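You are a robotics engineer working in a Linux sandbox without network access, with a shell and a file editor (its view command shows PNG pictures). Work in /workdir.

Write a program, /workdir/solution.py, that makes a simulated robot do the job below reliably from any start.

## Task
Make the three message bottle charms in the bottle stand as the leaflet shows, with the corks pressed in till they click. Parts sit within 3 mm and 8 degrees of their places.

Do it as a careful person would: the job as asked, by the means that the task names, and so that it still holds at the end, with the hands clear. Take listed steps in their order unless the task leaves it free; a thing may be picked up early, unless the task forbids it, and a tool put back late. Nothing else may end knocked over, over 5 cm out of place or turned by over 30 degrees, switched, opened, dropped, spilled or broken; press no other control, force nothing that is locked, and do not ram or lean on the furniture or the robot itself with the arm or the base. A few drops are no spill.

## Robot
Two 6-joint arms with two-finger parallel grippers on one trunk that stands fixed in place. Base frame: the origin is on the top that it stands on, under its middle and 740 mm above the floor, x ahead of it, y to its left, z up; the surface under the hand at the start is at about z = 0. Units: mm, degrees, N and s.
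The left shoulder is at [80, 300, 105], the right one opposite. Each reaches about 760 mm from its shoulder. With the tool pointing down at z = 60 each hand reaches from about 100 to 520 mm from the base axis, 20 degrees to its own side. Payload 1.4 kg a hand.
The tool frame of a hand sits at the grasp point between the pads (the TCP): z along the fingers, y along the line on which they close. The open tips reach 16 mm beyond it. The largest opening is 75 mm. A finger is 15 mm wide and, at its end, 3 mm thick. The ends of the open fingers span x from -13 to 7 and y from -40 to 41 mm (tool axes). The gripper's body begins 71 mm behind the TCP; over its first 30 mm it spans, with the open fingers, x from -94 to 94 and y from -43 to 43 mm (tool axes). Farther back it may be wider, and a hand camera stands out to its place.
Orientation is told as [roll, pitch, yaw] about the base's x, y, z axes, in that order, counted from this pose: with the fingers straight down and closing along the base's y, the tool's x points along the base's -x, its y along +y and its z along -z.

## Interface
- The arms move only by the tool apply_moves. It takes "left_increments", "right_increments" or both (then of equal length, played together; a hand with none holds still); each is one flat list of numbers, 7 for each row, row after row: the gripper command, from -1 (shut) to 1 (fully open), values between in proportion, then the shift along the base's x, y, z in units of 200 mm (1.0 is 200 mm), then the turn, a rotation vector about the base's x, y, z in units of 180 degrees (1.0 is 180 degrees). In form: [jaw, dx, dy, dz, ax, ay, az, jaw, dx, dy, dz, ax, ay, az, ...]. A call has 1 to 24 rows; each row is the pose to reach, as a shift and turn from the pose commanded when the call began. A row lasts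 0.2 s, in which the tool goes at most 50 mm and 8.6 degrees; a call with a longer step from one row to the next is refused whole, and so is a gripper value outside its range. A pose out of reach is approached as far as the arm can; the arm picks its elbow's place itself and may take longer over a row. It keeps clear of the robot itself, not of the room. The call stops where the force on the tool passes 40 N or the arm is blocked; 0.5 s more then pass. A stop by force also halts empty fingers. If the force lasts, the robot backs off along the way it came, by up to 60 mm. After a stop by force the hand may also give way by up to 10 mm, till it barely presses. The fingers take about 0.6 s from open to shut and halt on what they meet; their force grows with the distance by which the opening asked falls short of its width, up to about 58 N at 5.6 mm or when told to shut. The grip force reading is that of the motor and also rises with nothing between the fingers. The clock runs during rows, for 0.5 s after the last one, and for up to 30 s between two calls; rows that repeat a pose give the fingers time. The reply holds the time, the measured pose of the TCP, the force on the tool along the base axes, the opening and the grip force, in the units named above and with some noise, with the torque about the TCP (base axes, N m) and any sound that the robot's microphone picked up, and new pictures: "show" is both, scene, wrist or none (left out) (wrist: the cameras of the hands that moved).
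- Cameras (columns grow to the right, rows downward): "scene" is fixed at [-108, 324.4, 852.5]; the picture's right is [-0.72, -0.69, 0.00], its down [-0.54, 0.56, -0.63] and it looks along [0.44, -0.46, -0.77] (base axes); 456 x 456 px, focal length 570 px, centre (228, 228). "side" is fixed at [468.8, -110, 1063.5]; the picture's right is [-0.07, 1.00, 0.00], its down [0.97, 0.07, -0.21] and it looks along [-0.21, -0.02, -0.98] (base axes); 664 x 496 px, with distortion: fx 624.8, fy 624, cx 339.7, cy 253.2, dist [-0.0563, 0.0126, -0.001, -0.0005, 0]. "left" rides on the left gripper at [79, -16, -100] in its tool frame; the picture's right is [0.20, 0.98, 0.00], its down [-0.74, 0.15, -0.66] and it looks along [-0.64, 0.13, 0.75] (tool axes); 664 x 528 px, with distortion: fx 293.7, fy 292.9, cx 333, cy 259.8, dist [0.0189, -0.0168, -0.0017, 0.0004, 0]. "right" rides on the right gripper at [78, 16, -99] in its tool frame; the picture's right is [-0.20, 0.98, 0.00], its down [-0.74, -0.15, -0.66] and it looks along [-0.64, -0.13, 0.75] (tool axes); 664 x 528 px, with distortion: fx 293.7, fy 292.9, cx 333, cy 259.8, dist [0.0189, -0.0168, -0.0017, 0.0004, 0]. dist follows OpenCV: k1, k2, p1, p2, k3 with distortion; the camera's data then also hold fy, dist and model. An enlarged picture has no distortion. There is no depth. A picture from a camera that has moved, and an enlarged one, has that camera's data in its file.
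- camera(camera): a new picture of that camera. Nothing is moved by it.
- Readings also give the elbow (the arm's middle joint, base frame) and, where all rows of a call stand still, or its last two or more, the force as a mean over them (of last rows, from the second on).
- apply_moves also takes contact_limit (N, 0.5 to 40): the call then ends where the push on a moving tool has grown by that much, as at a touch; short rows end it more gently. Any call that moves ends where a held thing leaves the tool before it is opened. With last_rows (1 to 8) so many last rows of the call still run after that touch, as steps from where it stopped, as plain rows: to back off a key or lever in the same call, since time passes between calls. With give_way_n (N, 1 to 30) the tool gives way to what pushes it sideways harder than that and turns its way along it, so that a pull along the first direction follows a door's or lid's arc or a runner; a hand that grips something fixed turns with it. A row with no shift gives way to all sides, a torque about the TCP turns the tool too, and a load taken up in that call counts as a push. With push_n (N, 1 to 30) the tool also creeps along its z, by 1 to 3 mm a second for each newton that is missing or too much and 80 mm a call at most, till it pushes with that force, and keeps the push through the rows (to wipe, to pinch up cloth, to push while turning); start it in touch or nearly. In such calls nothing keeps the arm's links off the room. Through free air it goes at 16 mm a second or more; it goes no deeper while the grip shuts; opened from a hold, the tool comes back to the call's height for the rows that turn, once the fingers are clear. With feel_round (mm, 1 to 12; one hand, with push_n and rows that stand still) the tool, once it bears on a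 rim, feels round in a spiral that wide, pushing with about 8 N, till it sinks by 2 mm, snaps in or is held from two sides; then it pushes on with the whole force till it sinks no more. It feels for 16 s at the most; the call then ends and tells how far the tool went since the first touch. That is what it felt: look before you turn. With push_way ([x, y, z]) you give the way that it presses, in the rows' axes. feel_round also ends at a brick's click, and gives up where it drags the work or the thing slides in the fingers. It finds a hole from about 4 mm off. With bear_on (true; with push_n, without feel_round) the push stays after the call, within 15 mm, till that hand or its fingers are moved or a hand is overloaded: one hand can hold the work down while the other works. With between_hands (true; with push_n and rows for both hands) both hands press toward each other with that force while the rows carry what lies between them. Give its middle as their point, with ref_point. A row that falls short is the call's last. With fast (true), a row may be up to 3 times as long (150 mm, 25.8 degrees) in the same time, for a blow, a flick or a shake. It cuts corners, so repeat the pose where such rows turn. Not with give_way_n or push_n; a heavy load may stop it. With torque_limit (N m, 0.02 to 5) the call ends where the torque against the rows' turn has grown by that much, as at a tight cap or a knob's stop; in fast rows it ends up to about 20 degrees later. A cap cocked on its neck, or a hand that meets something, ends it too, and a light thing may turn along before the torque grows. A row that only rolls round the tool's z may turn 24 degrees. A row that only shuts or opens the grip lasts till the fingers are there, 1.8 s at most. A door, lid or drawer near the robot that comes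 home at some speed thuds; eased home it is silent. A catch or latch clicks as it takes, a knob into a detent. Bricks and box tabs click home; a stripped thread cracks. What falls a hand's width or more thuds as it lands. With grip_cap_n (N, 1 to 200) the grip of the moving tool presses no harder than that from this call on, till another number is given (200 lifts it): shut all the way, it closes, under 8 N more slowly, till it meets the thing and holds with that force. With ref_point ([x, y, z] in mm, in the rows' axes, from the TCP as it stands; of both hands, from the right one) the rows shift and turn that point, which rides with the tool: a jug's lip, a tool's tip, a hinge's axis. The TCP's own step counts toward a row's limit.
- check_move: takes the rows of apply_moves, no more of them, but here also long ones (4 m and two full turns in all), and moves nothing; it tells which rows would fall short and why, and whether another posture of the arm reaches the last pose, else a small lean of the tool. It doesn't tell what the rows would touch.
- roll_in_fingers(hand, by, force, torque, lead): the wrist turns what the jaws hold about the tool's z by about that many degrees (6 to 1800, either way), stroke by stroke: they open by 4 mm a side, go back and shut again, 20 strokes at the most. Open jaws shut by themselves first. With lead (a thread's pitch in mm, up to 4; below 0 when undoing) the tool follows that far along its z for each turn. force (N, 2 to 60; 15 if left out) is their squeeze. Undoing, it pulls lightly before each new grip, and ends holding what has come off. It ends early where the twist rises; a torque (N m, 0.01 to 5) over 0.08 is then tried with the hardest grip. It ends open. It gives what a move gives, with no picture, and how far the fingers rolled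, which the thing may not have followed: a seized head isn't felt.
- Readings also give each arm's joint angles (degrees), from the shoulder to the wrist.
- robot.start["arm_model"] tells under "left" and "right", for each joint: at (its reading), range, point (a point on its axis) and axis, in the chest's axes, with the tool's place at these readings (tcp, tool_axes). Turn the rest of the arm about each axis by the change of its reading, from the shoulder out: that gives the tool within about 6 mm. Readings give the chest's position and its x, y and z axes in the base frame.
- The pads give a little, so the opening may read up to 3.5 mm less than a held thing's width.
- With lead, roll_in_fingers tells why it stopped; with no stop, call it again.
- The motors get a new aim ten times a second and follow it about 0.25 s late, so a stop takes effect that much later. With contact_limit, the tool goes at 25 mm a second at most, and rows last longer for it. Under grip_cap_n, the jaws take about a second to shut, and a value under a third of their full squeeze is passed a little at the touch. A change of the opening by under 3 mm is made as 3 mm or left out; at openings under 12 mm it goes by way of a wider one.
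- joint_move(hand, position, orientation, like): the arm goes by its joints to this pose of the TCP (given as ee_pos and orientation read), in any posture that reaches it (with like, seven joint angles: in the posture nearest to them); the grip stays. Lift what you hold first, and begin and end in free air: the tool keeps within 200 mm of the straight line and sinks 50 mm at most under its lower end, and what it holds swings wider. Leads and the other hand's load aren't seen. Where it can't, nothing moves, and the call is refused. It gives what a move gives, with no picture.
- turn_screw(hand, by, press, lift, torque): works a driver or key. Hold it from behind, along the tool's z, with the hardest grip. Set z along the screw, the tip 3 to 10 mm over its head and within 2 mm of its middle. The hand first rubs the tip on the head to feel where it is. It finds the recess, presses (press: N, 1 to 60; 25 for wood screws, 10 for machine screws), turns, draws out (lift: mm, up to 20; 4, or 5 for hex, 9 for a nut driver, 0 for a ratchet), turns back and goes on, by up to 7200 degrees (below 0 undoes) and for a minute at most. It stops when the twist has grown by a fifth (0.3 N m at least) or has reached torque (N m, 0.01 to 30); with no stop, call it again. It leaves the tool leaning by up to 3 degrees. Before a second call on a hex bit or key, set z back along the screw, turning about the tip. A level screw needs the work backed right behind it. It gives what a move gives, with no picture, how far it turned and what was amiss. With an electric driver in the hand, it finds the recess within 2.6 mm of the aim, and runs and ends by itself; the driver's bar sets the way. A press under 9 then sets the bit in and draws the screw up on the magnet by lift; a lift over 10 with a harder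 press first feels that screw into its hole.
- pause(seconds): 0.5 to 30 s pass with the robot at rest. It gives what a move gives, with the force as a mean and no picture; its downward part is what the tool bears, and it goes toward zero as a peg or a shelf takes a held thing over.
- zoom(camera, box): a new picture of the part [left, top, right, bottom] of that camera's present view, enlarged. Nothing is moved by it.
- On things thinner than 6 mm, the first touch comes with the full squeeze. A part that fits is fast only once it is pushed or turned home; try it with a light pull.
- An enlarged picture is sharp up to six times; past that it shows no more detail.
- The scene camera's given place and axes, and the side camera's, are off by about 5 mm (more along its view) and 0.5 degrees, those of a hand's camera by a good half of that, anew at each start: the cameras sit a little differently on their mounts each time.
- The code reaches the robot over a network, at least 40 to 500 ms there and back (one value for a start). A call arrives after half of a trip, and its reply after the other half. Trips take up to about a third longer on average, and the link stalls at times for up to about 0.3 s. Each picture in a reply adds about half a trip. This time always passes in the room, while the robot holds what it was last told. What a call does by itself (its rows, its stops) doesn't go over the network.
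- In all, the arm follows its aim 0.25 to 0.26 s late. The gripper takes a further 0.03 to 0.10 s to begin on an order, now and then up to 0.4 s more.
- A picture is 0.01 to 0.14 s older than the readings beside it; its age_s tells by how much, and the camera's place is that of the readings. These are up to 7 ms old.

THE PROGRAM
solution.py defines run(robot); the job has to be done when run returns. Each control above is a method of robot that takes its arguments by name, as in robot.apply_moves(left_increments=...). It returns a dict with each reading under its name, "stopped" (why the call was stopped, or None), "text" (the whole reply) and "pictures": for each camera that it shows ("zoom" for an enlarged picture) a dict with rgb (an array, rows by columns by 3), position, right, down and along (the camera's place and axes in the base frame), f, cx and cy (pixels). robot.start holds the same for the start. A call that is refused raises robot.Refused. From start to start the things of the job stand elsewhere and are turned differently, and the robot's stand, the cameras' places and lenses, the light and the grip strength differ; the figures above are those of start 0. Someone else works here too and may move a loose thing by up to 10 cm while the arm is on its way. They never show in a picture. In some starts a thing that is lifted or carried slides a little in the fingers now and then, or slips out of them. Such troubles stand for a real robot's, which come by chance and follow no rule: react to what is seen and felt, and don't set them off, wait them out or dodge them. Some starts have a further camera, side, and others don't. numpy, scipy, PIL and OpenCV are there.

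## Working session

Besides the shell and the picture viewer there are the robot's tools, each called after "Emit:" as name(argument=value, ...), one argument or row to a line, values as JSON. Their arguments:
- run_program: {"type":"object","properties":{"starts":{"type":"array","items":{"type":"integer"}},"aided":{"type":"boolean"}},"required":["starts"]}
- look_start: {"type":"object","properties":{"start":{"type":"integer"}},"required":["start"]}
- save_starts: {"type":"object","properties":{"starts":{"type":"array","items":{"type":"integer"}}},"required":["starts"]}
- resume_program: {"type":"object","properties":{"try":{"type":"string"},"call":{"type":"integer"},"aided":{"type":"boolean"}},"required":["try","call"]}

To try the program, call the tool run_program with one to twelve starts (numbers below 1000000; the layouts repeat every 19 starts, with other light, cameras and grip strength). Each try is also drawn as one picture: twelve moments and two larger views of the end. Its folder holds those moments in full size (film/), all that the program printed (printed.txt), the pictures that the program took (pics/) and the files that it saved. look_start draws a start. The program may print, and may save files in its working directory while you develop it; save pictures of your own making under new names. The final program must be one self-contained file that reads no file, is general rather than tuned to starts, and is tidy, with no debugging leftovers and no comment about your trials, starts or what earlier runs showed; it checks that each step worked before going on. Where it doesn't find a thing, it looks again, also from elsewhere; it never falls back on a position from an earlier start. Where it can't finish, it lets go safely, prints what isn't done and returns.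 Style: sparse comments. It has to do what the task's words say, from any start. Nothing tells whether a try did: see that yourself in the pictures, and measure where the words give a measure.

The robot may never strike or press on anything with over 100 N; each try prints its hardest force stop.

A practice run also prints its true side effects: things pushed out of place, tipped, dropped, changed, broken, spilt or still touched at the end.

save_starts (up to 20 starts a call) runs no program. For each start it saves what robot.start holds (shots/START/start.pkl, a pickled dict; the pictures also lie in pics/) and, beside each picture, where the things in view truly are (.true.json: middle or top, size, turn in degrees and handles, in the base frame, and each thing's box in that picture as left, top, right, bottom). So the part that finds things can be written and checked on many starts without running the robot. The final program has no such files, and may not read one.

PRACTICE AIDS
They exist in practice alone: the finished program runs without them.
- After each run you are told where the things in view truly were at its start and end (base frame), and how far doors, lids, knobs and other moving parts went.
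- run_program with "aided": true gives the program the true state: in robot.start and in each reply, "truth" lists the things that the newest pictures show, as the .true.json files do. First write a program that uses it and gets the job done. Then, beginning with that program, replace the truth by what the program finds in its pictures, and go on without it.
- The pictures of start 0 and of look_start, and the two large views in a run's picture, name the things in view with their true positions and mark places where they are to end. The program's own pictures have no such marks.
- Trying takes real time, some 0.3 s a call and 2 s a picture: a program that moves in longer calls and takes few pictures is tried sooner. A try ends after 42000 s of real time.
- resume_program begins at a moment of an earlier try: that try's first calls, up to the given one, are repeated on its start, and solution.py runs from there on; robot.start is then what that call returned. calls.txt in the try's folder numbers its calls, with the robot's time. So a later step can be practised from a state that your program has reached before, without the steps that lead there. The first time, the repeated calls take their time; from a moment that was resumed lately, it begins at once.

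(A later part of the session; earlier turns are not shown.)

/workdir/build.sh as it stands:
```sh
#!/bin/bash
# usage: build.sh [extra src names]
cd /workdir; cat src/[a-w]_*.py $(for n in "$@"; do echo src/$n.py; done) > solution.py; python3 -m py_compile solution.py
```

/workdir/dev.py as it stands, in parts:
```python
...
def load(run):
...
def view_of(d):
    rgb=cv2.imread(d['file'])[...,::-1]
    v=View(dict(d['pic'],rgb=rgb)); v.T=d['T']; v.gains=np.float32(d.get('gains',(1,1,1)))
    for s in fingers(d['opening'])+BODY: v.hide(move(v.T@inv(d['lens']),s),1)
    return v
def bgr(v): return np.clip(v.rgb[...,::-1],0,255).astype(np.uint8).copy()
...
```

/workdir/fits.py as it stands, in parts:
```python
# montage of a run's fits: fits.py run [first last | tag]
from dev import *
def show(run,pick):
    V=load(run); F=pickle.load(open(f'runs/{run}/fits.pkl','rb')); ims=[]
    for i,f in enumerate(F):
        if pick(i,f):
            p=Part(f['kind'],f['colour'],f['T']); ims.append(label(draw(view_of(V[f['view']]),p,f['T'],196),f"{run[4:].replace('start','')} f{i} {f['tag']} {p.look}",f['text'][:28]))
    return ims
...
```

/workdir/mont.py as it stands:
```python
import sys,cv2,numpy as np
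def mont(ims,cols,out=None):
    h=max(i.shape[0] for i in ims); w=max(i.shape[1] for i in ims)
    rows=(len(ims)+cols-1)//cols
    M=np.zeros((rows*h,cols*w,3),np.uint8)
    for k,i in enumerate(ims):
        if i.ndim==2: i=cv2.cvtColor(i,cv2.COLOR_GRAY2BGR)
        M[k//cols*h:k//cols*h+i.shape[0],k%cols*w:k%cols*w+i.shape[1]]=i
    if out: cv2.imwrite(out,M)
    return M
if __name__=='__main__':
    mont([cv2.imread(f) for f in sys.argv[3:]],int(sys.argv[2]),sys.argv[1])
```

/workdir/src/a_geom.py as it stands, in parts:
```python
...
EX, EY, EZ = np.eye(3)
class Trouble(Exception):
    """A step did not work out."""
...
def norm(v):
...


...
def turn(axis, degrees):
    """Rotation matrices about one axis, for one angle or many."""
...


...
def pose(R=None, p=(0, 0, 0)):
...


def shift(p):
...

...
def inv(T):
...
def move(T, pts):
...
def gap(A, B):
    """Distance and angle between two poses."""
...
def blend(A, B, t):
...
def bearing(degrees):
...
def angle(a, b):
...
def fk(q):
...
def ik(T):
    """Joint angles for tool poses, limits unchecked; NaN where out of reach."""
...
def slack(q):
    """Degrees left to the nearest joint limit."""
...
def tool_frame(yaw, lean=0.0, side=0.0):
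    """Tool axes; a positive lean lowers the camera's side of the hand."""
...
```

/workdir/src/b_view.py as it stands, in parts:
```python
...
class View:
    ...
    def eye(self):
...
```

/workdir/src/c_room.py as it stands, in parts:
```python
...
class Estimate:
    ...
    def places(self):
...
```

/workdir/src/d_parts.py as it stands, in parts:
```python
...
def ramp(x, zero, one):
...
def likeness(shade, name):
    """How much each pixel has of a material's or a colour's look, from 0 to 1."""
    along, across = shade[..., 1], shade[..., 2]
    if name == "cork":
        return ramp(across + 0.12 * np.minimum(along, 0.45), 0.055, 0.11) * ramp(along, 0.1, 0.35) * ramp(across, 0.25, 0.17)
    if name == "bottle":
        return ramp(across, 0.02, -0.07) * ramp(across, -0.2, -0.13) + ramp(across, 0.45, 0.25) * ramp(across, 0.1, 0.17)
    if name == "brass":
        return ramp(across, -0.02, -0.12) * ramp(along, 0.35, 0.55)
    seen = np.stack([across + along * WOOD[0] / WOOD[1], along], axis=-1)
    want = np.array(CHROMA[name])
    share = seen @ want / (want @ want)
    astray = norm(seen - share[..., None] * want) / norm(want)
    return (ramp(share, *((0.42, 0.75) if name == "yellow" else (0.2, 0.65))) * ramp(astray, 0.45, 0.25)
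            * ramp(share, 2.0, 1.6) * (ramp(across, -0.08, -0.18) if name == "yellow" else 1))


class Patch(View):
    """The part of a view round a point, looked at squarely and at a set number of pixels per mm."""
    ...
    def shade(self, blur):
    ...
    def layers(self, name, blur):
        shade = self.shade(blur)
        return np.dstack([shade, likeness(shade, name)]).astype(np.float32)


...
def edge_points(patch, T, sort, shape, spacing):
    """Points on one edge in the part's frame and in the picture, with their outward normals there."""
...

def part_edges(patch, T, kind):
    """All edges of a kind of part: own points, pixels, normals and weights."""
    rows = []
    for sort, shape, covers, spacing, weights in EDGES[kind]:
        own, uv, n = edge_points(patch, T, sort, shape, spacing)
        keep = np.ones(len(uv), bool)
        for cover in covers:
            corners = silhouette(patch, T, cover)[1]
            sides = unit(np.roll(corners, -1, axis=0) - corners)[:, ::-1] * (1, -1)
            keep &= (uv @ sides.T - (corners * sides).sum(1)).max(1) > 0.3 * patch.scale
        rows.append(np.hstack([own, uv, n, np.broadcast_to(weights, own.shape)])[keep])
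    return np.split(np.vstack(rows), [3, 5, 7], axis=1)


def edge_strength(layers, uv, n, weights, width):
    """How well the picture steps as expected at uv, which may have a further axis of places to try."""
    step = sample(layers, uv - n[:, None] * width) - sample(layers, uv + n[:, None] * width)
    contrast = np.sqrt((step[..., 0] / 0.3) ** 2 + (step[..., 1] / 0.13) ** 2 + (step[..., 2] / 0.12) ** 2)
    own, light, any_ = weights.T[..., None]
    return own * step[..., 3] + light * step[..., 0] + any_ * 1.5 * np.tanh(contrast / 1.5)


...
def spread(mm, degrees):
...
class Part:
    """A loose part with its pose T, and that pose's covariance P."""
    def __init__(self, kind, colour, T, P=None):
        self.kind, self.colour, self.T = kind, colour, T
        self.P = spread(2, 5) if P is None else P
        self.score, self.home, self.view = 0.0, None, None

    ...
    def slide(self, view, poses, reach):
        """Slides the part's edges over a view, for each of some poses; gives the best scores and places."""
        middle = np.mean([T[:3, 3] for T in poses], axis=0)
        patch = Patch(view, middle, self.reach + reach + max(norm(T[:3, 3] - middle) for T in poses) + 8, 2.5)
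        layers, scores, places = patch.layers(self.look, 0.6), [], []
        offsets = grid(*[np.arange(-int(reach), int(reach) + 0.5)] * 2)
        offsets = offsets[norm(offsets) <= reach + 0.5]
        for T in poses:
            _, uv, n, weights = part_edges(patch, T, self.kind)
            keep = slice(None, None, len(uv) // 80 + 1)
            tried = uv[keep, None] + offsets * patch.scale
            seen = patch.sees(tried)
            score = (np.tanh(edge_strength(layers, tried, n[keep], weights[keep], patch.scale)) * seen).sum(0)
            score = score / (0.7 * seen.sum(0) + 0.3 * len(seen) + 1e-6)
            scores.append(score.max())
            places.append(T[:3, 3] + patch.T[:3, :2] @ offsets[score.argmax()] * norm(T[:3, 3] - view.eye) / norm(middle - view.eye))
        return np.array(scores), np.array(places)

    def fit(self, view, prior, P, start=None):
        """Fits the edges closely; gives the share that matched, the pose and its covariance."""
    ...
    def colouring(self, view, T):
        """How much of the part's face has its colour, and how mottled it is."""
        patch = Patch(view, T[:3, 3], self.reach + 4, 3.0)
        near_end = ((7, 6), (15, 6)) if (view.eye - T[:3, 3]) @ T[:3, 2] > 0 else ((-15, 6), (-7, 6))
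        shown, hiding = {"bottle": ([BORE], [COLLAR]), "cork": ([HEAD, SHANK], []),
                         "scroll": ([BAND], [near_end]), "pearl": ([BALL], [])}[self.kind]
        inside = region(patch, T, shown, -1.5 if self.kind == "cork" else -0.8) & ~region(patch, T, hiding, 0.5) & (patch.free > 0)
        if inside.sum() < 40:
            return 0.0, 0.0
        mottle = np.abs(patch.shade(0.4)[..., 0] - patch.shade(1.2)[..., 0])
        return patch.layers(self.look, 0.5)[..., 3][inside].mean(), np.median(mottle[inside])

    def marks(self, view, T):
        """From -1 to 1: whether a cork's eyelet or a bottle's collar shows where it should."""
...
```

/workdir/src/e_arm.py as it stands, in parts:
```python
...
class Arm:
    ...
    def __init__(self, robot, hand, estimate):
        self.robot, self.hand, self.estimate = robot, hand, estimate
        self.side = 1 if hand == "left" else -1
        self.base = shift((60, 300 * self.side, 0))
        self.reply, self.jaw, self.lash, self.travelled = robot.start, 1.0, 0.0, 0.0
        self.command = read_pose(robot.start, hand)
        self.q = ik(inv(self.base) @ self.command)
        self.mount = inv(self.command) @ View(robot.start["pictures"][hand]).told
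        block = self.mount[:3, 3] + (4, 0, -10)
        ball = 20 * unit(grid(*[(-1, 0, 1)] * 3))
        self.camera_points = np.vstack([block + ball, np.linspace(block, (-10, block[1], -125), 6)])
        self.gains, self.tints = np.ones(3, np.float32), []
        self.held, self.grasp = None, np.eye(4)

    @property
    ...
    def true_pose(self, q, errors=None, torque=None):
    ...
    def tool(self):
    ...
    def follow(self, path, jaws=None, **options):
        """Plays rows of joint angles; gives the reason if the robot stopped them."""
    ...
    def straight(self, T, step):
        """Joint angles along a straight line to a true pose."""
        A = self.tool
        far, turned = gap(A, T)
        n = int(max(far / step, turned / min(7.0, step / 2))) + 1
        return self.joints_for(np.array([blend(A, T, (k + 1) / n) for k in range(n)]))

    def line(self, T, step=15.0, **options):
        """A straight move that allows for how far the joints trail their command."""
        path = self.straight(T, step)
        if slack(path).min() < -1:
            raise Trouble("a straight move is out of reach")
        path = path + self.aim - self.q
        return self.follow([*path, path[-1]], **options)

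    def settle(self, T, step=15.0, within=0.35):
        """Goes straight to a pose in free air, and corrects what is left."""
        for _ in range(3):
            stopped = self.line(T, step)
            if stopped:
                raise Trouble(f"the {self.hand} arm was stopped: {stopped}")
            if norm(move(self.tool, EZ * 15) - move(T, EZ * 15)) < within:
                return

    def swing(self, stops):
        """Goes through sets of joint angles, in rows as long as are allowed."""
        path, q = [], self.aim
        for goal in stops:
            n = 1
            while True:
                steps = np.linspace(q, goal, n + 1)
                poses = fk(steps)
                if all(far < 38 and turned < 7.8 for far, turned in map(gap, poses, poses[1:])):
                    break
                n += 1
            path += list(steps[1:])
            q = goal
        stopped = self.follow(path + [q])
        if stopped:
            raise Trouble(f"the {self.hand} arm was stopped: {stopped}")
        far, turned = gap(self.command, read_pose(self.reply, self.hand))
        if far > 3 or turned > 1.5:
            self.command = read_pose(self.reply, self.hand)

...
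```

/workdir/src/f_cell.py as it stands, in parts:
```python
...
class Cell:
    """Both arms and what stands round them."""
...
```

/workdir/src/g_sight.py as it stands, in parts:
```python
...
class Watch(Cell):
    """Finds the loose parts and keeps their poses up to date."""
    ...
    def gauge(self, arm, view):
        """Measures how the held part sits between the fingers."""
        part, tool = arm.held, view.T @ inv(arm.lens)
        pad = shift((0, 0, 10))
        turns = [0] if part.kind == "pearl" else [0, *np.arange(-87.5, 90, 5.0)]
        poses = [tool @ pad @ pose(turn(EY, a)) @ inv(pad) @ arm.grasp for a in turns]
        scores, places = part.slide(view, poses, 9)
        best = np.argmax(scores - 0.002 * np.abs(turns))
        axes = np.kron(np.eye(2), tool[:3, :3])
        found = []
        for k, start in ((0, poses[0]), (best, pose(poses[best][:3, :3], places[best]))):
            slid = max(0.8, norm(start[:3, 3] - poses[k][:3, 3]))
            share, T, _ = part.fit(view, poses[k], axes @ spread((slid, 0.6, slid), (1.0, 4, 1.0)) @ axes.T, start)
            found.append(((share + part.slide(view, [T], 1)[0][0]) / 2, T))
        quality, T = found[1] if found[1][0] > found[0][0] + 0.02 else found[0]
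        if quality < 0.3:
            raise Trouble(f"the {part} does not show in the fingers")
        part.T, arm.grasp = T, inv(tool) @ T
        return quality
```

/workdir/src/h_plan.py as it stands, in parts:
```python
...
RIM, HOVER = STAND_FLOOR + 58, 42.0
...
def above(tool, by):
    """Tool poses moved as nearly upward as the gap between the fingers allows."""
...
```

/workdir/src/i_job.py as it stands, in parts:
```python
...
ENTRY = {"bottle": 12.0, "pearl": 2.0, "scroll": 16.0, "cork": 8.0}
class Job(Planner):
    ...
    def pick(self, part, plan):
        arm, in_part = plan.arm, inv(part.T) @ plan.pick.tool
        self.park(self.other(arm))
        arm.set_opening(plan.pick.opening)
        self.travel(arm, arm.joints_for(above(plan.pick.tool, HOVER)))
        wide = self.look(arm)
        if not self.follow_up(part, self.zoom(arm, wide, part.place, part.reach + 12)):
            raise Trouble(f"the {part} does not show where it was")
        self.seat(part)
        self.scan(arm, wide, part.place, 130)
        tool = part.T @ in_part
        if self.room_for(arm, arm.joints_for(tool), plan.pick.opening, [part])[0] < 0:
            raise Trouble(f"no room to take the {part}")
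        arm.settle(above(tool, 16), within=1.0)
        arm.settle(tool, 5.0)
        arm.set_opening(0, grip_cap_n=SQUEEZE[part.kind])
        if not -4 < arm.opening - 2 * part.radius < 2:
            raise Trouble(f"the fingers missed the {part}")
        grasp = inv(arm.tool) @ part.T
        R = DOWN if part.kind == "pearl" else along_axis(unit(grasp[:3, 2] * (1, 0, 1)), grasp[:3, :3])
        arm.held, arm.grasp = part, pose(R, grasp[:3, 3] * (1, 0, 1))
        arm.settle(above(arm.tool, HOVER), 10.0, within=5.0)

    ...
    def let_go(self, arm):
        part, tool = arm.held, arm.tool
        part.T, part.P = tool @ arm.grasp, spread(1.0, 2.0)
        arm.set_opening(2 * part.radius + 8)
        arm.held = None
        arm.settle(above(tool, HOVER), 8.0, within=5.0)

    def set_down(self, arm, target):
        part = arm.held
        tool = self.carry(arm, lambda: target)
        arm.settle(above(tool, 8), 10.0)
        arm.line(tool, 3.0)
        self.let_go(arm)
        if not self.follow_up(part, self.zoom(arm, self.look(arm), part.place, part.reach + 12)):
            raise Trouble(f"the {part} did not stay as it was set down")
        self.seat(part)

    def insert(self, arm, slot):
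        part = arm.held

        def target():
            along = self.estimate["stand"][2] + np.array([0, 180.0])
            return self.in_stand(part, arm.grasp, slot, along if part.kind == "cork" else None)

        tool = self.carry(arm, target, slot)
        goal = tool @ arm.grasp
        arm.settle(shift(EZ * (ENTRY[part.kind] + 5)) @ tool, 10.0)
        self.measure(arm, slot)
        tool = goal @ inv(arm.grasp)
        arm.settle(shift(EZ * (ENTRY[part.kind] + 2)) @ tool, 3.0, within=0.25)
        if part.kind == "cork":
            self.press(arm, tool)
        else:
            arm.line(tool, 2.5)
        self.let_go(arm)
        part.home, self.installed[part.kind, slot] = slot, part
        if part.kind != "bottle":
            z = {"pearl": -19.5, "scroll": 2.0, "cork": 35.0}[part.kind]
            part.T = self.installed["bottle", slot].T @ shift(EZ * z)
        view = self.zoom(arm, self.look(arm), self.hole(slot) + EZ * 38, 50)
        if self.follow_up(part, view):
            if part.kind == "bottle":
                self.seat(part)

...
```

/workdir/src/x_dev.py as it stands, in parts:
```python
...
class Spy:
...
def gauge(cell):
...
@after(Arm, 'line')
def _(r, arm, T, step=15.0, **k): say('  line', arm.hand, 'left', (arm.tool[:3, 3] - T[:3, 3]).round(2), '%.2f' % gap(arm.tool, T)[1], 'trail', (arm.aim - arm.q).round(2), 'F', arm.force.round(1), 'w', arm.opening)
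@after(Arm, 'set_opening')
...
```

View /workdir/v/a.png

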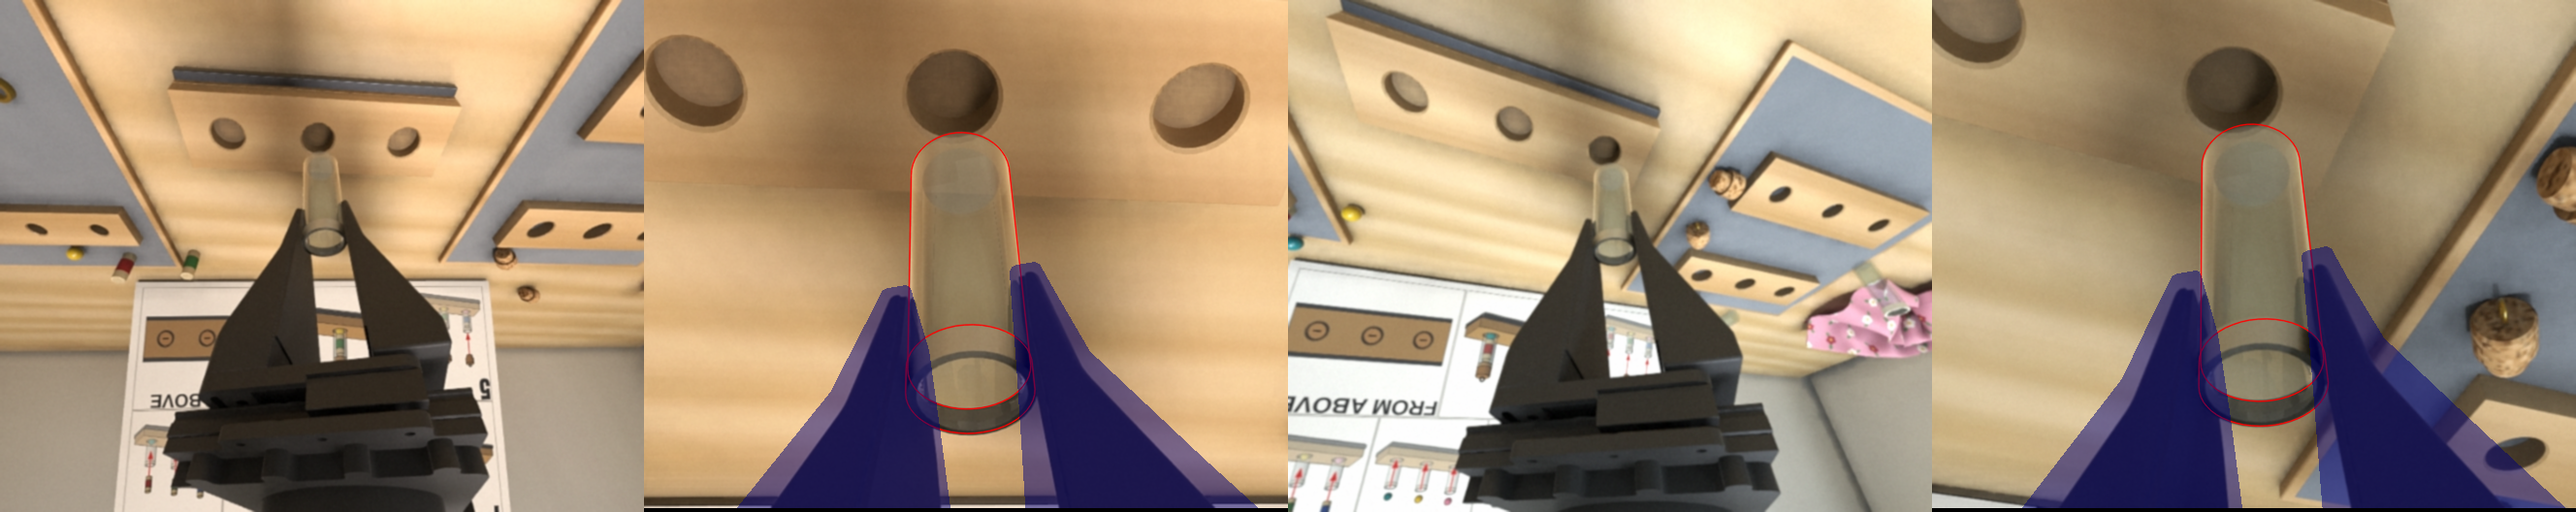

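```bash
cd /workdir
cat > src/x_fric.py <<'E'

def run(robot):
    robot=Spy(robot); cell=Cell(robot); arm=cell.arms['right']; L=[]; rng=np.random.default_rng(1)
    def go(T,step,rest,tag):
        A=arm.command; far,turned=gap(A,T); n=int(max(far/step,turned/7))+1
        path=[ik(inv(arm.base)@blend(A,T,(k+1)/n)) for k in range(n)]
        q0,a0=arm.q.copy(),arm.aim; arm.follow(path+[path[-1]]*rest); L.append((tag,step,rest,q0,a0,arm.aim,arm.q.copy(),arm.force))
    for p,lean in (((317,-197,125),0),((450,-330,125),15),((240,-250,125),0)):
        C=pose(tool_frame(10,lean),p); go(C,30,1,'big')
        for step in (15,4,1.5):
            for d in ((0,0,16),(0,0,-16),(0,0,-8),(0,0,-4),(0,0,-2),(0,0,-1),(0,0,-1),(0,0,16),(4,0,0),(1,0,0),(-1,0,0),(-4,0,0),(0,4,0),(0,1,0),(0,-1,0),(0,-4,0)):
                go(shift(d)@arm.command,step,1,'line')
            go(arm.command,step,3,'rest')
    pickle.dump(L,open('fric.pkl','wb'))
E
./build.sh x_dev x_fric && echo ok
```

```text
ok
```

Emit:
run_program(
  starts=[20,22],
)

```text
start 20: the program ran to its end; ended at 205 s after 156 calls; force stops 0; side effects: none; picture: runs/012_start20/film.png
truly, at the start (base frame, mm): charm bottle middle [451.0, -36.0, 37.0], turned 164.0 degrees; pink glass pearl middle [363.0, -413.0, 15.0], turned -123.0 degrees; blue paper scroll middle [459.0, -435.0, 23.0], turned 66.0 degrees; charm bottle middle [326.0, 144.0, 37.0], turned 7.0 degrees; yellow glass pearl middle [349.0, -319.0, 7.0], turned 35.0 degrees; green paper scroll middle [388.0, -456.0, 23.0], turned -97.0 degrees; charm bottle middle [341.0, 29.0, 37.0], turned 99.0 degrees; teal glass pearl middle [389.0, -365.0, 15.0], turned -63.0 degrees; red paper scroll middle [467.0, -375.0, 23.0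], turned 155.0 degrees; cork stopper middle [476.0, 215.0, 10.0], turned -91.0 degrees; cork stopper middle [404.0, 143.0, 18.0], turned -83.0 degrees; cork stopper middle [378.0, 66.0, 18.0], turned -178.0 degrees; floral fabric middle [387.0, 330.0, 23.0], its own corners [[320.0, 420.0, 5.0], [261.0, 324.0, 0.0], [400.0, 241.0, 26.0], [513.0, 247.0, 2.0]], 23% lying open; bottle stand middle [317.0, -197.0, 11.0], turned -90.0 degrees; black glass pearl middle [307.0, -427.0, 18.0], turned -90.0 degrees; scroll board middle [357.0, -452.0, 9.0], turned -90.0 degrees
truly, at the end (base frame, mm): charm bottle middle [451.0, -36.0, 37.0], turned 164.0 degrees; pink glass pearl middle [363.0, -413.0, 15.0], turned -123.0 degrees; blue paper scroll middle [459.0, -435.0, 23.0], turned 66.0 degrees; charm bottle middle [326.0, 144.0, 37.0], turned 7.0 degrees; yellow glass pearl middle [349.0, -319.0, 7.0], turned 35.0 degrees; green paper scroll middle [388.0, -456.0, 23.0], turned -97.0 degrees; charm bottle middle [341.0, 29.0, 37.0], turned 99.0 degrees; teal glass pearl middle [389.0, -365.0, 15.0], turned -63.0 degrees; red paper scroll middle [467.0, -375.0, 23.0], turned 155.0 degrees; cork stopper middle [476.0, 215.0, 10.0], turned -91.0 degrees; cork stopper middle [404.0, 143.0, 18.0], turned -83.0 degrees; cork stopper middle [378.0, 66.0, 18.0], turned -178.0 degrees; floral fabric middle [387.0, 330.0, 23.0], its own corners [[320.0, 420.0, 5.0], [261.0, 324.0, 0.0], [400.0, 241.0, 26.0], [513.0, 247.0, 2.0]], 23% lying open; bottle stand middle [317.0, -197.0, 11.0], turned -90.0 degrees; black glass pearl middle [307.0, -427.0, 18.0], turned -90.0 degrees; scroll board middle [357.0, -452.0, 9.0], turned -90.0 degrees

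start 22: the program ran to its end; ended at 206 s after 156 calls; force stops 0; side effects: none; picture: runs/012_start22/film.png
truly, at the start (base frame, mm): charm bottle middle [406.0, 96.0, 37.0], turned 16.0 degrees; pink glass pearl middle [311.0, -494.0, 15.0], turned 169.0 degrees; blue paper scroll middle [334.0, -604.0, 23.0], turned -9.0 degrees; charm bottle middle [303.0, -101.0, 37.0], turned 3.0 degrees; yellow glass pearl middle [417.0, -532.0, 15.0], turned -23.0 degrees; green paper scroll middle [409.0, -405.0, 23.0], turned -129.0 degrees; charm bottle middle [375.0, 143.0, 29.0], turned 99.0 degrees; teal glass pearl middle [293.0, -405.0, 15.0], turned 140.0 degrees; red paper scroll middle [400.0, -469.0, 23.0], turned -69.0 degrees; cork stopper middle [252.0, -97.0, 18.0], turned 3.0 degrees; cork stopper middle [454.0, 86.0, 10.0], turned 45.0 degrees; cork stopper middle [323.0, 118.0, 18.0], turned -52.0 degrees; floral fabric middle [337.0, 280.0, 24.0], its own corners [[270.0, 370.0, 5.0], [211.0, 274.0, 0.0], [350.0, 191.0, 26.0], [460.0, 193.0, 1.0]], 23% lying open; bottle charm leaflet middle [578.0, -278.0, 133.0], turned -91.0 degrees; bottle stand middle [267.0, -247.0, 11.0], turned -90.0 degrees; purple paper scroll middle [373.0, -537.0, 23.0], turned -82.0 degrees
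truly, at the end (base frame, mm): charm bottle middle [406.0, 96.0, 37.0], turned 16.0 degrees; pink glass pearl middle [311.0, -494.0, 15.0], turned 169.0 degrees; blue paper scroll middle [334.0, -604.0, 23.0], turned -9.0 degrees; charm bottle middle [303.0, -101.0, 37.0], turned 3.0 degrees; yellow glass pearl middle [417.0, -532.0, 15.0], turned -23.0 degrees; green paper scroll middle [409.0, -405.0, 23.0], turned -129.0 degrees; charm bottle middle [375.0, 143.0, 29.0], turned 99.0 degrees; teal glass pearl middle [293.0, -405.0, 15.0], turned 140.0 degrees; red paper scroll middle [400.0, -469.0, 23.0], turned -69.0 degrees; cork stopper middle [252.0, -97.0, 18.0], turned 3.0 degrees; cork stopper middle [454.0, 86.0, 10.0], turned 45.0 degrees; cork stopper middle [323.0, 118.0, 18.0], turned -52.0 degrees; floral fabric middle [337.0, 280.0, 24.0], its own corners [[270.0, 370.0, 5.0], [211.0, 274.0, 0.0], [350.0, 191.0, 26.0], [460.0, 193.0, 1.0]], 23% lying open; bottle stand middle [267.0, -247.0, 11.0], turned -90.0 degrees; black glass pearl middle [257.0, -502.0, 18.0], turned -82.0 degrees; bottle board middle [307.0, 8.0, 10.0], turned -90.0 degrees
```

```bash
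cd /workdir; cat > t20.py <<'E'
from dev import *
for run in ('012_start20',):
    L=pickle.load(open(f'runs/{run}/fric.pkl','rb'))
    for tag,step,rest,q0,a0,a,q,F in L[:52]:
        e=fk(q)[:3,3]-fk(a)[:3,3]
        print(f'{tag[:2]} {step:4} d',(fk(a)[:3,3]-fk(a0)[:3,3]).round(),'need',(a-q0)[:4],'left',(a-q),'e',e.round(1))
E
python3 t20.py | sed 's/  */ /g; s/\. /  /g'
```

```text
bi 30 d [-80  100  6.] need [ 19.81 -15.85 19.45 -5.3 ] left [ 0.23 -0.35 0.21 -0.24 0.17 0.33] e [ 0.3 -0.8 -0.6]
li 15 d [ 0  0  16.] need [ 0.23 -0.23 -3.57 3.42] left [ 0.27 -0.22 -0.25 0.09 0.17 0.27] e [-0.1 -1.1 -1.9]
li 15 d [ 0  0  -16.] need [ 0.27 -0.34 3.54 -3.58] left [ 0.27 -0.2 0.14 -0.1 0.23 0.27] e [ 0.5 -0.7 -0.3]
li 15 d [-0  -0  -8.] need [ 0.27 -0.18 1.93 -1.91] left [ 0.22 -0.08 -0  -0.19 0.15 0.22] e [-0.5 -1  -0.2]
li 15 d [-0  -0  -4.] need [ 0.22 -0.05 0.87 -1.1 ] left [ 0.24 -0.1 0.04 -0.1 0.23 0.24] e [ 0  -0.7 -0.2]
li 15 d [ 0  0  -2.] need [ 0.24 -0.08 0.47 -0.55] left [ 0.22 -0.08 0.07 -0.14 0.23 0.22] e [-0.1 -0.6 -0  ]
li 15 d [-0  -0  -1.] need [ 0.22 -0.07 0.28 -0.37] left [ 0.22 -0.03 0.05 -0.18 0.23 0.22] e [-0.3 -0.7 0.2]
li 15 d [ 0  0  -1.] need [ 0.22 -0.02 0.26 -0.4 ] left [ 0.22 -0.1 0.23 -0.2 0.21 0.22] e [ 0.4 -0.5 0.6]
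li 15 d [ 0  0  16.] need [ 0.22 -0.2 -3.28 3.42] left [ 0.15 -0.18 -0.18 0.1 0.25 0.25] e [-0.2 -0.3 -1.5]
li 15 d [4  0  0.] need [-0.09 0.65 -1.17 0.26] left [ 0.1 0.08 -0.06 0.11 0.18 0.1 ] e [ 0.2 -0  0.1]
li 15 d [ 1  -0  0.] need [ 0.04 0.29 -0.31 0.15] left [ 0.09 0  0.09 -0.06 0.2 0.09] e [0.1 0.1 0.4]
li 15 d [-1  0  0.] need [ 0.15 -0.21 0.34 -0.1 ] left [ 0.1 -0.2 0.36 -0.12 0.2 0.2 ] e [1  0.3 0.5]
li 15 d [-4  -0  0.] need [ 0.34 -1.03 1.35 -0.28] left [ 0.21 -0.5 0.39 -0.27 0.17 0.31] e [ 0.9 -0.5 -0.6]
li 15 d [-0  4  -0.] need [ 0.88 -0.19 0.02 -0.21] left [ 0.3 -0.16 -0.05 -0.05 0.25 0.4 ] e [ 0  -1.1 -0.8]
li 15 d [0  1  0.] need [ 0.47 -0.08 -0.14 -0.04] left [ 0.27 -0  -0.17 0.01 0.23 0.37] e [-0.3 -1.1 -0.6]
li 15 d [-0  -1  0.] need [ 0.11 -0.08 -0.08 -0  ] left [ 0.17 -0.07 -0.08 -0  0.23 0.17] e [-0.2 -0.4 -0.6]
li 15 d [-0  -4  0.] need [-0.49 -0.38 0.29 -0.06] left [ 0.12 -0.46 0.24 -0.05 0.25 0.12] e [ 0.9 0.4 -1.1]
re 15 d [0  0  0.] need [ 0.12 -0.46 0.24 -0.05] left [ 0.08 -0.38 0.17 0.05 0.23 0.08] e [ 0.9 0.6 -1.1]
li 4 d [-0  -0  16.] need [ 0.08 -0.26 -3.61 3.71] left [ 0.12 -0.1 -0.37 0.21 0.25 0.22] e [-0.5 -0.2 -1.9]
li 4 d [ 0  0  -16.] need [ 0.12 -0.22 3.41 -3.45] left [ 0.03 -0.21 0.15 -0.22 0.15 0.13] e [-0.3 0.1 -0.2]
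li 4 d [-0  -0  -8.] need [ 0.03 -0.18 1.94 -2.03] left [ 0.1 -0.2 0.38 -0.24 0.21 0.2 ] e [0.6 0.2 0.7]
li 4 d [ 0  -0  -4.] need [ 0.1 -0.16 1.25 -1.15] left [ 0.09 -0.09 0.18 -0.15 0.21 0.19] e [0.1 0.1 0.4]
li 4 d [ 0  0  -2.] need [ 0.09 -0.06 0.61 -0.6 ] left [ 0.05 -0.14 0.34 -0.26 0.21 0.15] e [0.3 0.4 0.8]
li 4 d [ 0  0  -1.] need [ 0.05 -0.13 0.55 -0.48] left [ 0.03 -0.09 0.18 -0.15 0.21 0.13] e [0  0.4 0.4]
li 4 d [ 0  0  -1.] need [ 0.03 -0.07 0.39 -0.38] left [ 0.01 -0.14 0.24 -0.16 0.21 0.11] e [0.2 0.6 0.4]
li 4 d [ 0  0  16.] need [ 0.01 -0.24 -3.27 3.45] left [ 0.06 -0.2 -0.1 0.13 0.23 0.16] e [ 0.1 0.3 -1.3]
li 4 d [ 4  0  -0.] need [-0.18 0.63 -1.09 0.29] left [-0.1 0.2 -0.2 0.13 0.18 -0.1 ] e [-0.7 0.9 0.1]
li 4 d [ 1  -0  0.] need [-0.16 0.41 -0.45 0.18] left [ 0.05 0.15 -0.16 0.04 0.2 0.05] e [-0.6 0.1 0.1]
li 4 d [-1  0  -0.] need [ 0.11 -0.06 0.09 -0  ] left [ 0.04 -0.06 0.1 -0  0.2 0.14] e [0.3 0.4 0.1]
li 4 d [-4  -0  -0.] need [ 0.28 -0.89 1.09 -0.17] left [ 0.18 -0.31 0.15 -0.11 0.25 0.38] e [ 0.4 -0.3 -0.7]
li 4 d [0  4  0.] need [ 0.85 0  -0.22 -0.05] left [ 0.34 -0.04 -0.16 -0.05 0.25 0.44] e [-0.4 -1.5 -0.7]
li 4 d [-0  1  0.] need [ 0.51 0.04 -0.26 -0.04] left [ 0.27 0.07 -0.25 -0.08 0.25 0.37] e [-1  -1.3 -0.5]
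li 4 d [ 0  -1  0.] need [ 0.1 -0.01 -0.15 -0.09] left [ 0.19 -0.07 -0.07 -0.02 0.23 0.19] e [-0.2 -0.5 -0.5]
li 4 d [-0  -4  -0.] need [-0.48 -0.38 0.3 -0.08] left [ 0.02 -0.26 0.08 0.03 0.23 0.02] e [ 0.3 0.7 -0.9]
re 4 d [0  0  0.] need [ 0.02 -0.26 0.08 0.03] left [ 0.02 -0.26 0.08 0.03 0.23 0.02] e [ 0.3 0.7 -0.9]
li 1.5 d [ 0  0  16.] need [ 0.02 -0.14 -3.71 3.69] left [ 0.13 -0.08 -0.3 0.12 0.25 0.13] e [-0.6 -0.2 -1.5]
li 1.5 d [ -0  -0  -16.] need [ 0.13 -0.2 3.48 -3.54] left [ 0.07 -0.22 0.36 -0.3 0.23 0.17] e [0.2 0.3 0.6]
li 1.5 d [ 0  0  -8.] need [ 0.07 -0.19 2.15 -2.12] left [ 0.09 -0.08 0.29 -0.27 0.21 0.19] e [0.1 0.1 0.9]
li 1.5 d [ 0  0  -4.] need [ 0.09 -0.05 1.16 -1.17] left [ 0.05 -0.03 0.09 -0.12 0.21 0.15] e [-0.2 0.2 0.3]
li 1.5 d [ 0  -0  -2.] need [ 0.05 -0.01 0.52 -0.57] left [ 0.04 -0.1 0.33 -0.29 0.21 0.14] e [0.1 0.4 1  ]
li 1.5 d [-0  0  -1.] need [ 0.04 -0.09 0.54 -0.52] left [ 0.01 -0.07 0.29 -0.29 0.21 0.11] e [-0.1 0.5 1  ]
li 1.5 d [ 0  0  -1.] need [ 0.01 -0.05 0.5 -0.51] left [ 0.01 -0.07 0.23 -0.22 0.21 0.11] e [-0.1 0.5 0.7]
li 1.5 d [ 0  -0  16.] need [ 0.01 -0.17 -3.29 3.4 ] left [ 0.06 -0.18 -0  -0.08 0.25 0.16] e [-0.4 0.2 -0.7]
li 1.5 d [ 4  -0  0.] need [-0.19 0.65 -1  0.08] left [-0.07 0.17 -0.12 0.08 0.18 -0.07] e [-0.5 0.8 0.3]
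li 1.5 d [ 1  0  -0.] need [-0.13 0.38 -0.37 0.12] left [ 0.08 0.11 -0.09 0.01 0.2 0.08] e [-0.4 0  0.2]
li 1.5 d [-1  0  0.] need [ 0.14 -0.09 0.16 -0.03] left [ 0.06 -0.06 0.11 -0.02 0.2 0.16] e [0.3 0.3 0.2]
li 1.5 d [-4  -0  -0.] need [ 0.3 -0.89 1.11 -0.19] left [ 0.1 -0.36 0.13 -0.15 0.17 0.3 ] e [ 0.1 -0.2 -1  ]
li 1.5 d [-0  4  0.] need [ 0.77 -0.05 -0.24 -0.09] left [ 0.16 -0.12 -0.18 -0.08 0.17 0.26] e [-0.8 -0.8 -1.1]
li 1.5 d [-0  1  0.] need [ 0.32 -0.04 -0.27 -0.06] left [ 0.29 -0.01 -0.11 -0.04 0.23 0.39] e [-0.2 -1.2 -0.4]
li 1.5 d [-0  -1  0.] need [ 0.13 -0.09 -0.01 -0.05] left [ 0.19 -0.11 0.01 -0.06 0.23 0.29] e [ 0  -0.5 -0.4]
li 1.5 d [ 0  -4  0.] need [-0.48 -0.42 0.38 -0.12] left [ 0.06 -0.39 0.23 -0.1 0.25 0.06] e [ 0.5 0.6 -0.8]
re 1.5 d [0  0  0.] need [ 0.06 -0.39 0.23 -0.1 ] left [ 0.08 -0.38 0.22 -0.1 0.25 0.08] e [ 0.5 0.5 -0.8]
```

```bash
cd /workdir; cat > t21.py <<'E'
from dev import *
from t13 import kind_of
import itertools
cases=[]
for run in ('011_start21','011_start27'):
    V=load(run); d=V[-1]; v=view_of(d); cases.append(('held',v,v.T@inv(d['lens'])@d['grasp']))
for run in ('010_start29','011_start21','011_start27'):
    V=load(run)
    for f in pickle.load(open(f'runs/{run}/fits.pkl','rb')):
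        if f['kind']=='bottle' and f['tag'] in('seen','follow'): cases.append((f['tag'],view_of(V[f['view']]),f['T']))
ims=[]
for tag,v,T in cases[:2]+cases[2::2][:6]:
    p=Patch(v,T[:3,3],36,3.4); sh=p.shade(.3); part=Part('bottle',None,T)
    ims.append(np.vstack([bgr(p)]+[np.dstack([np.clip(128+(sh[...,k]-np.median(sh[...,k]))*g,0,255).astype(np.uint8)]*3) for k,g in ((1,300),(2,800))]))
mont(ims,8,'v/a.png')
E
python3 t21.py
```

```text
(no output)
```

View /workdir/v/a.png

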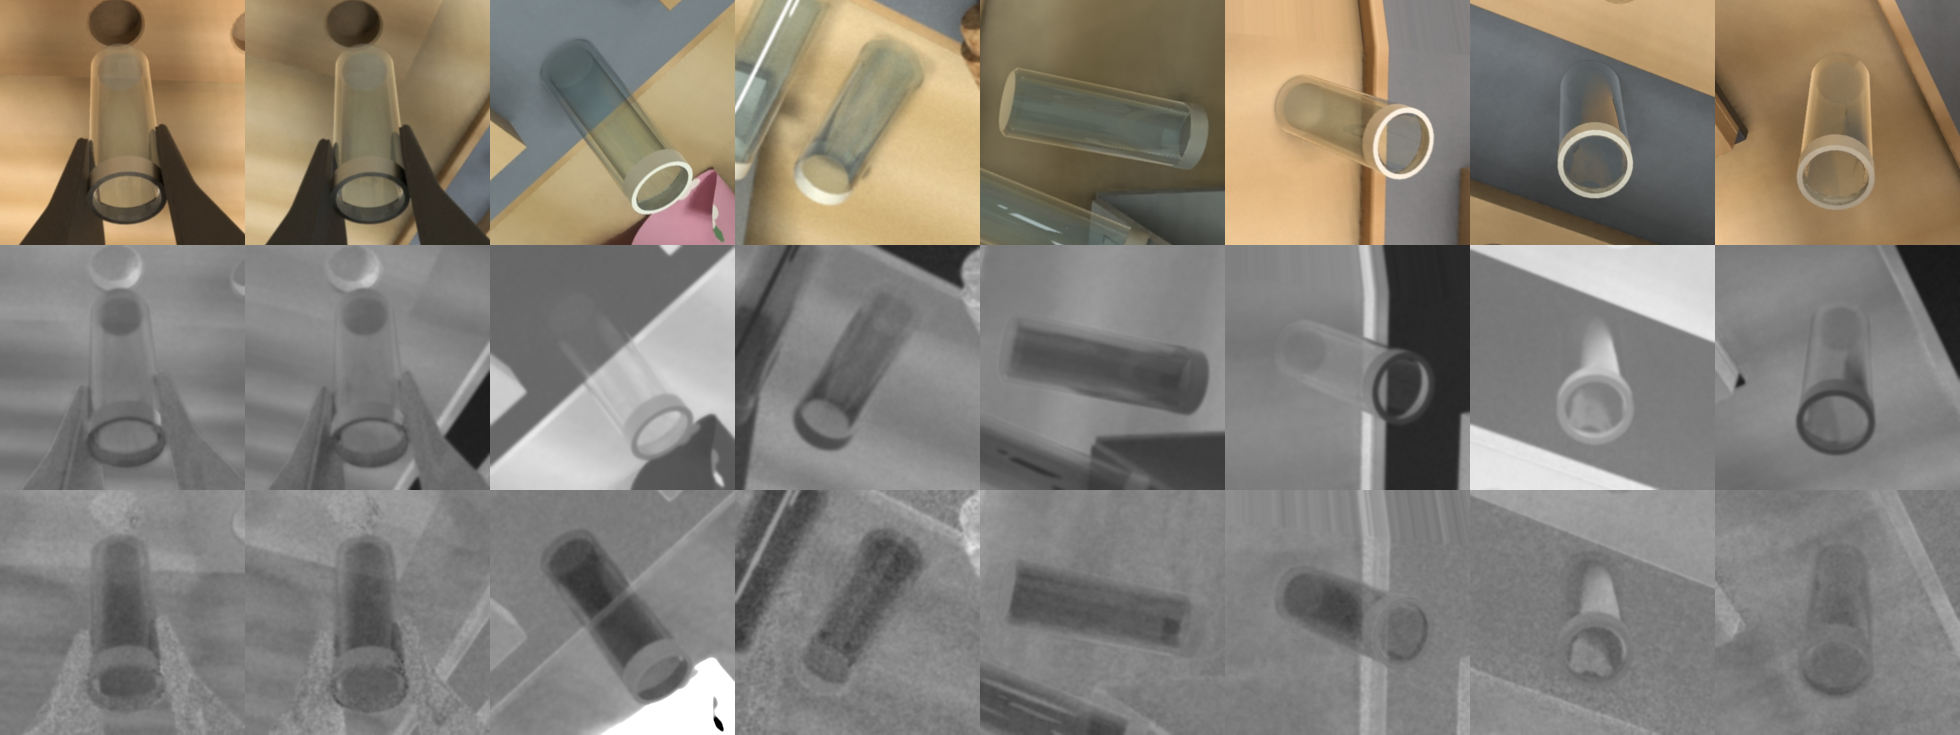

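```bash
cd /workdir; python3 - <<'E'
def sub(f,a,b,n=1):
    s=open(f).read(); assert s.count(a)>=1,(f,a); open(f,'w').write(s.replace(a,b,n))
d='src/d_parts.py'
sub(d,'''        return np.dstack([shade, likeness(shade, name)]).astype(np.float32)''','''        return np.dstack([shade, shade[..., 2] / -0.05 if name == "bottle" else likeness(shade, name)]).astype(np.float32)''')
sub(d,'return own * step[..., 3] + light','return own * np.tanh(step[..., 3] / 1.5) * 1.6 + light')
sub(d,'''return patch.layers(self.look, 0.5)[..., 3][inside].mean()''','''return likeness(patch.shade(0.5), self.look)[inside].mean()''')
sub(d,'''    if name == "bottle":
        return ramp(across, 0.02, -0.07) * ramp(across, -0.2, -0.13) + ramp(across, 0.45, 0.25) * ramp(across, 0.1, 0.17)''','''    if name == "bottle":
        return ramp(across, 0.02, -0.07) * ramp(across, -0.2, -0.13) + ramp(across, 0.45, 0.25) * ramp(across, 0.1, 0.17)''')
sub(d,'def part_edges(patch, T, kind):','def part_edges(patch, T, kind, shaded=False):')
sub(d,'''        own, uv, n = edge_points(patch, T, sort, shape, spacing)
''','''        own, uv, n = edge_points(patch, T, sort, shape, spacing)
        if shaded and weights[1]:
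            weights = (0, 0, 1.0)
''')
sub(d,'part_edges(patch, T, self.kind)','part_edges(patch, T, self.kind, self.shaded)',2)
sub(d,'self.score, self.home, self.view = 0.0, None, None','self.score, self.home, self.view, self.shaded = 0.0, None, None, False')
g='src/g_sight.py'
sub(g,'''        pad = shift((0, 0, 10))
''','''        pad, part.shaded = shift((0, 0, 10)), True
''')
sub(g,'''        if quality < 0.3:
            raise''','''        part.shaded = False
        if quality < 0.3:
            raise''')
e='src/e_arm.py'
s=open(e).read()
a=s.index('    def line(self'); b=s.index('    def swing(')
s=s[:a]+'''    def line(self, T, step=15.0, **options):
        """A straight move to a true pose; gives the reason if it was stopped."""
        path = self.straight(shift(self.lead) @ T, step)
        if slack(path).min() < -1:
            raise Trouble("a straight move is out of reach")
        return self.follow([*path, path[-1]], **options)

    def approach(self, *poses, step=10.0):
        """Goes through poses in free air, and learns on the way how far the tool trails its command."""
        for T in poses:
            stopped = self.line(T, step)
            if stopped:
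                raise Trouble(f"the {self.hand} arm was stopped: {stopped}")
            point = EZ * 12 if self.held is None else self.grasp[:3, 3]
            self.lead = np.clip(self.lead + 0.65 * (move(T, point) - move(self.tool, point)), -3, 3)

    def rise(self, T):
        self.lead = np.zeros(3)
        self.approach(T)
        self.lead = np.zeros(3)

'''+s[b:]
s=s.replace("        A = self.tool\n        far, turned","        A = self.true_pose(self.aim)\n        far, turned")
s=s.replace("        path, q = [], self.aim\n","        path, q, self.lead = [], self.aim, np.zeros(3)\n")
s=s.replace("        self.held, self.grasp = None, np.eye(4)\n","        self.held, self.grasp, self.lead = None, np.eye(4), np.zeros(3)\n")
open(e,'w').write(s)
j='src/i_job.py'
sub(j,'''        arm.settle(above(tool, 16), within=1.0)
        arm.settle(tool, 5.0)
''','''        arm.approach(*[above(tool, by) for by in (26, 14, 6, 0)])
''')
sub(j,'arm.settle(above(arm.tool, HOVER), 10.0, within=5.0)','arm.rise(above(arm.tool, HOVER))')
sub(j,'arm.settle(above(tool, HOVER), 8.0, within=5.0)','arm.rise(above(tool, HOVER))')
sub(j,'arm.settle(above(tool, 8), 10.0)','arm.approach(*[above(tool, by) for by in (20, 9, 4)])')
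sub(j,'arm.settle(shift(EZ * (ENTRY[part.kind] + 5)) @ tool, 10.0)','arm.approach(*[shift(EZ * (ENTRY[part.kind] + by)) @ tool for by in (16, 9)])')
sub(j,'arm.settle(shift(EZ * (ENTRY[part.kind] + 2)) @ tool, 3.0, within=0.25)','arm.approach(*[shift(EZ * (ENTRY[part.kind] + by)) @ tool for by in (5, 2)])')
x='src/x_dev.py'
sub(x,"'trail', (arm.aim - arm.q).round(2), ","")
E
cat > t22.py <<'E'
from dev import *
class A: pass
for run in ('011_start21','011_start27'):
    V=load(run); d=V[-1]; v=view_of(d)
    for name,dG in (('as is',np.eye(4)),('z3',shift((0,0,3))),('x2',shift((2,0,0))),('rot12',shift((0,0,10))@pose(turn(EY,12))@shift((1,0,-12)))):
        a=A(); a.lens=d['lens']; a.grasp=dG@d['grasp']; a.held=Part('bottle',None,np.eye(4)); t=time.time()
        q=Watch.gauge(None,a,v); print(run,name,'%.2f'%q,a.grasp[:3,3]-d['grasp'][:3,3],angle(a.grasp[:3,2],d['grasp'][:3,2]).round(1),round(time.time()-t,1))
for run in ('010_start29','011_start21','011_start27'):
    V=load(run)
    for f in pickle.load(open(f'runs/{run}/fits.pkl','rb')):
        if f['kind']=='bottle':
            v=view_of(V[f['view']]); p=Part('bottle',None,f['T']); sh,T,P=p.fit(v,f['T'],spread(1,2)); print(f['tag'],f['text'][:5],'now %.2f'%((sh+p.slide(v,[T],1)[0][0])/2+.1*p.marks(v,T)),np.round(gap(T,f['T']),1),end='; ')
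E
python3 t22.py
```

```text
011_start21 as is 0.57 [ 0.03  0.14 -0.33] 0.4 0.3
011_start21 z3 0.42 [0.39 0.1  2.53] 4.7 0.3
011_start21 x2 0.57 [ 0.46  0.21 -0.88] 0.3 0.3
011_start21 rot12 0.57 [ 0.64  0.24 -1.24] 0.2 0.3
011_start27 as is 0.62 [ 0.02 -0.13 -0.17] 0.7 0.3
011_start27 z3 0.63 [-0.09 -0.14 -0.02] 0.6 0.3
011_start27 x2 0.60 [ 0.51 -0.05 -0.74] 0.7 0.3
011_start27 rot12 0.59 [ 0.78 -0.02 -1.24] 1.0 0.3
NOT q0.32 now 0.40 [0.1 0.6]; NOT q0.33 now 0.13 [0.4 0.3]; seen q0.78 now 0.84 [0.  0.1]; seen q0.56 now 0.64 [0.3 0.7]; seen q0.63 now 0.66 [0.2 0.1]; seen q0.61 now 0.69 [0.2 0.6]; seen q0.69 now 0.74 [0.7 0.6]; seen q0.84 now 0.86 [0.7 0.1]; seen q0.85 now 0.89 [0.1 0.1]; seen q0.64 now 0.63 [0.2 0.3]; seen q0.90 now 0.90 [0.  0.1]; seen q0.88 now 0.89 [0.  0.1]; seen q0.84 now 0.85 [0.4 0.2]; follow  now 0.72 [0.4 0.1]; seen q0.79 now 0.82 [0.1 0.2]; NOT q0.39 now 0.25 [0.5 1.1]; seen q0.82 now 0.86 [0.3 0.1]; seen q0.65 now 0.77 [0.1 0.1]; seen q0.86 now 0.86 [1.  0.1]; follow  now 0.85 [0.5 0.1]; 
```

```bash
cd /workdir; python3 - <<'E'
def sub(f,a,b,n=1):
    s=open(f).read(); assert s.count(a)>=1,(f,a); open(f,'w').write(s.replace(a,b,n))
g='src/g_sight.py'
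s=open(g).read()
a=s.index('        best = np.argmax(scores - 0.002'); b=s.index('        part.shaded = False')
s=s[:a]+'''        likely = dict.fromkeys([0, *np.argsort(0.002 * np.abs(turns) - scores)[:3]])
        axes, quality, T = np.kron(np.eye(2), tool[:3, :3]), 0.0, None
        for k, start in [(0, poses[0])] + [(k, pose(poses[k][:3, :3], places[k])) for k in likely]:
            slid = max(0.8, norm(start[:3, 3] - poses[k][:3, 3]))
            share, fitted, _ = part.fit(view, poses[k], axes @ spread((slid, 0.6, slid), (1.0, 4, 1.0)) @ axes.T, start)
            score = (share + part.slide(view, [fitted], 1)[0][0]) / 2
            if score > quality + 0.02:
                quality, T = score, fitted
'''+s[b:]
s=s.replace("[0, *np.arange(-87.5, 90, 5.0)]","[0, *np.arange(-90, -1, 5.0), *np.arange(5, 91, 5.0)]")
open(g,'w').write(s)
E
python3 t22.py | head -8;  ./build.sh x_dev x_exp && echo ok
```

```text
011_start21 as is 0.57 [ 0.03  0.14 -0.33] 0.4 0.5
011_start21 z3 0.56 [ 0.21  0.18 -0.52] 0.4 0.5
011_start21 x2 0.57 [ 0.46  0.21 -0.88] 0.3 0.5
011_start21 rot12 0.55 [ 0.95  0.3  -1.63] 0.2 0.6
011_start27 as is 0.62 [ 0.02 -0.13 -0.17] 0.7 0.5
011_start27 z3 0.62 [-0.12 -0.15  0.03] 0.6 0.5
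011_start27 x2 0.60 [ 0.51 -0.05 -0.74] 0.7 0.5
011_start27 rot12 0.60 [ 0.53 -0.05 -0.88] 0.9 0.6
ok
```

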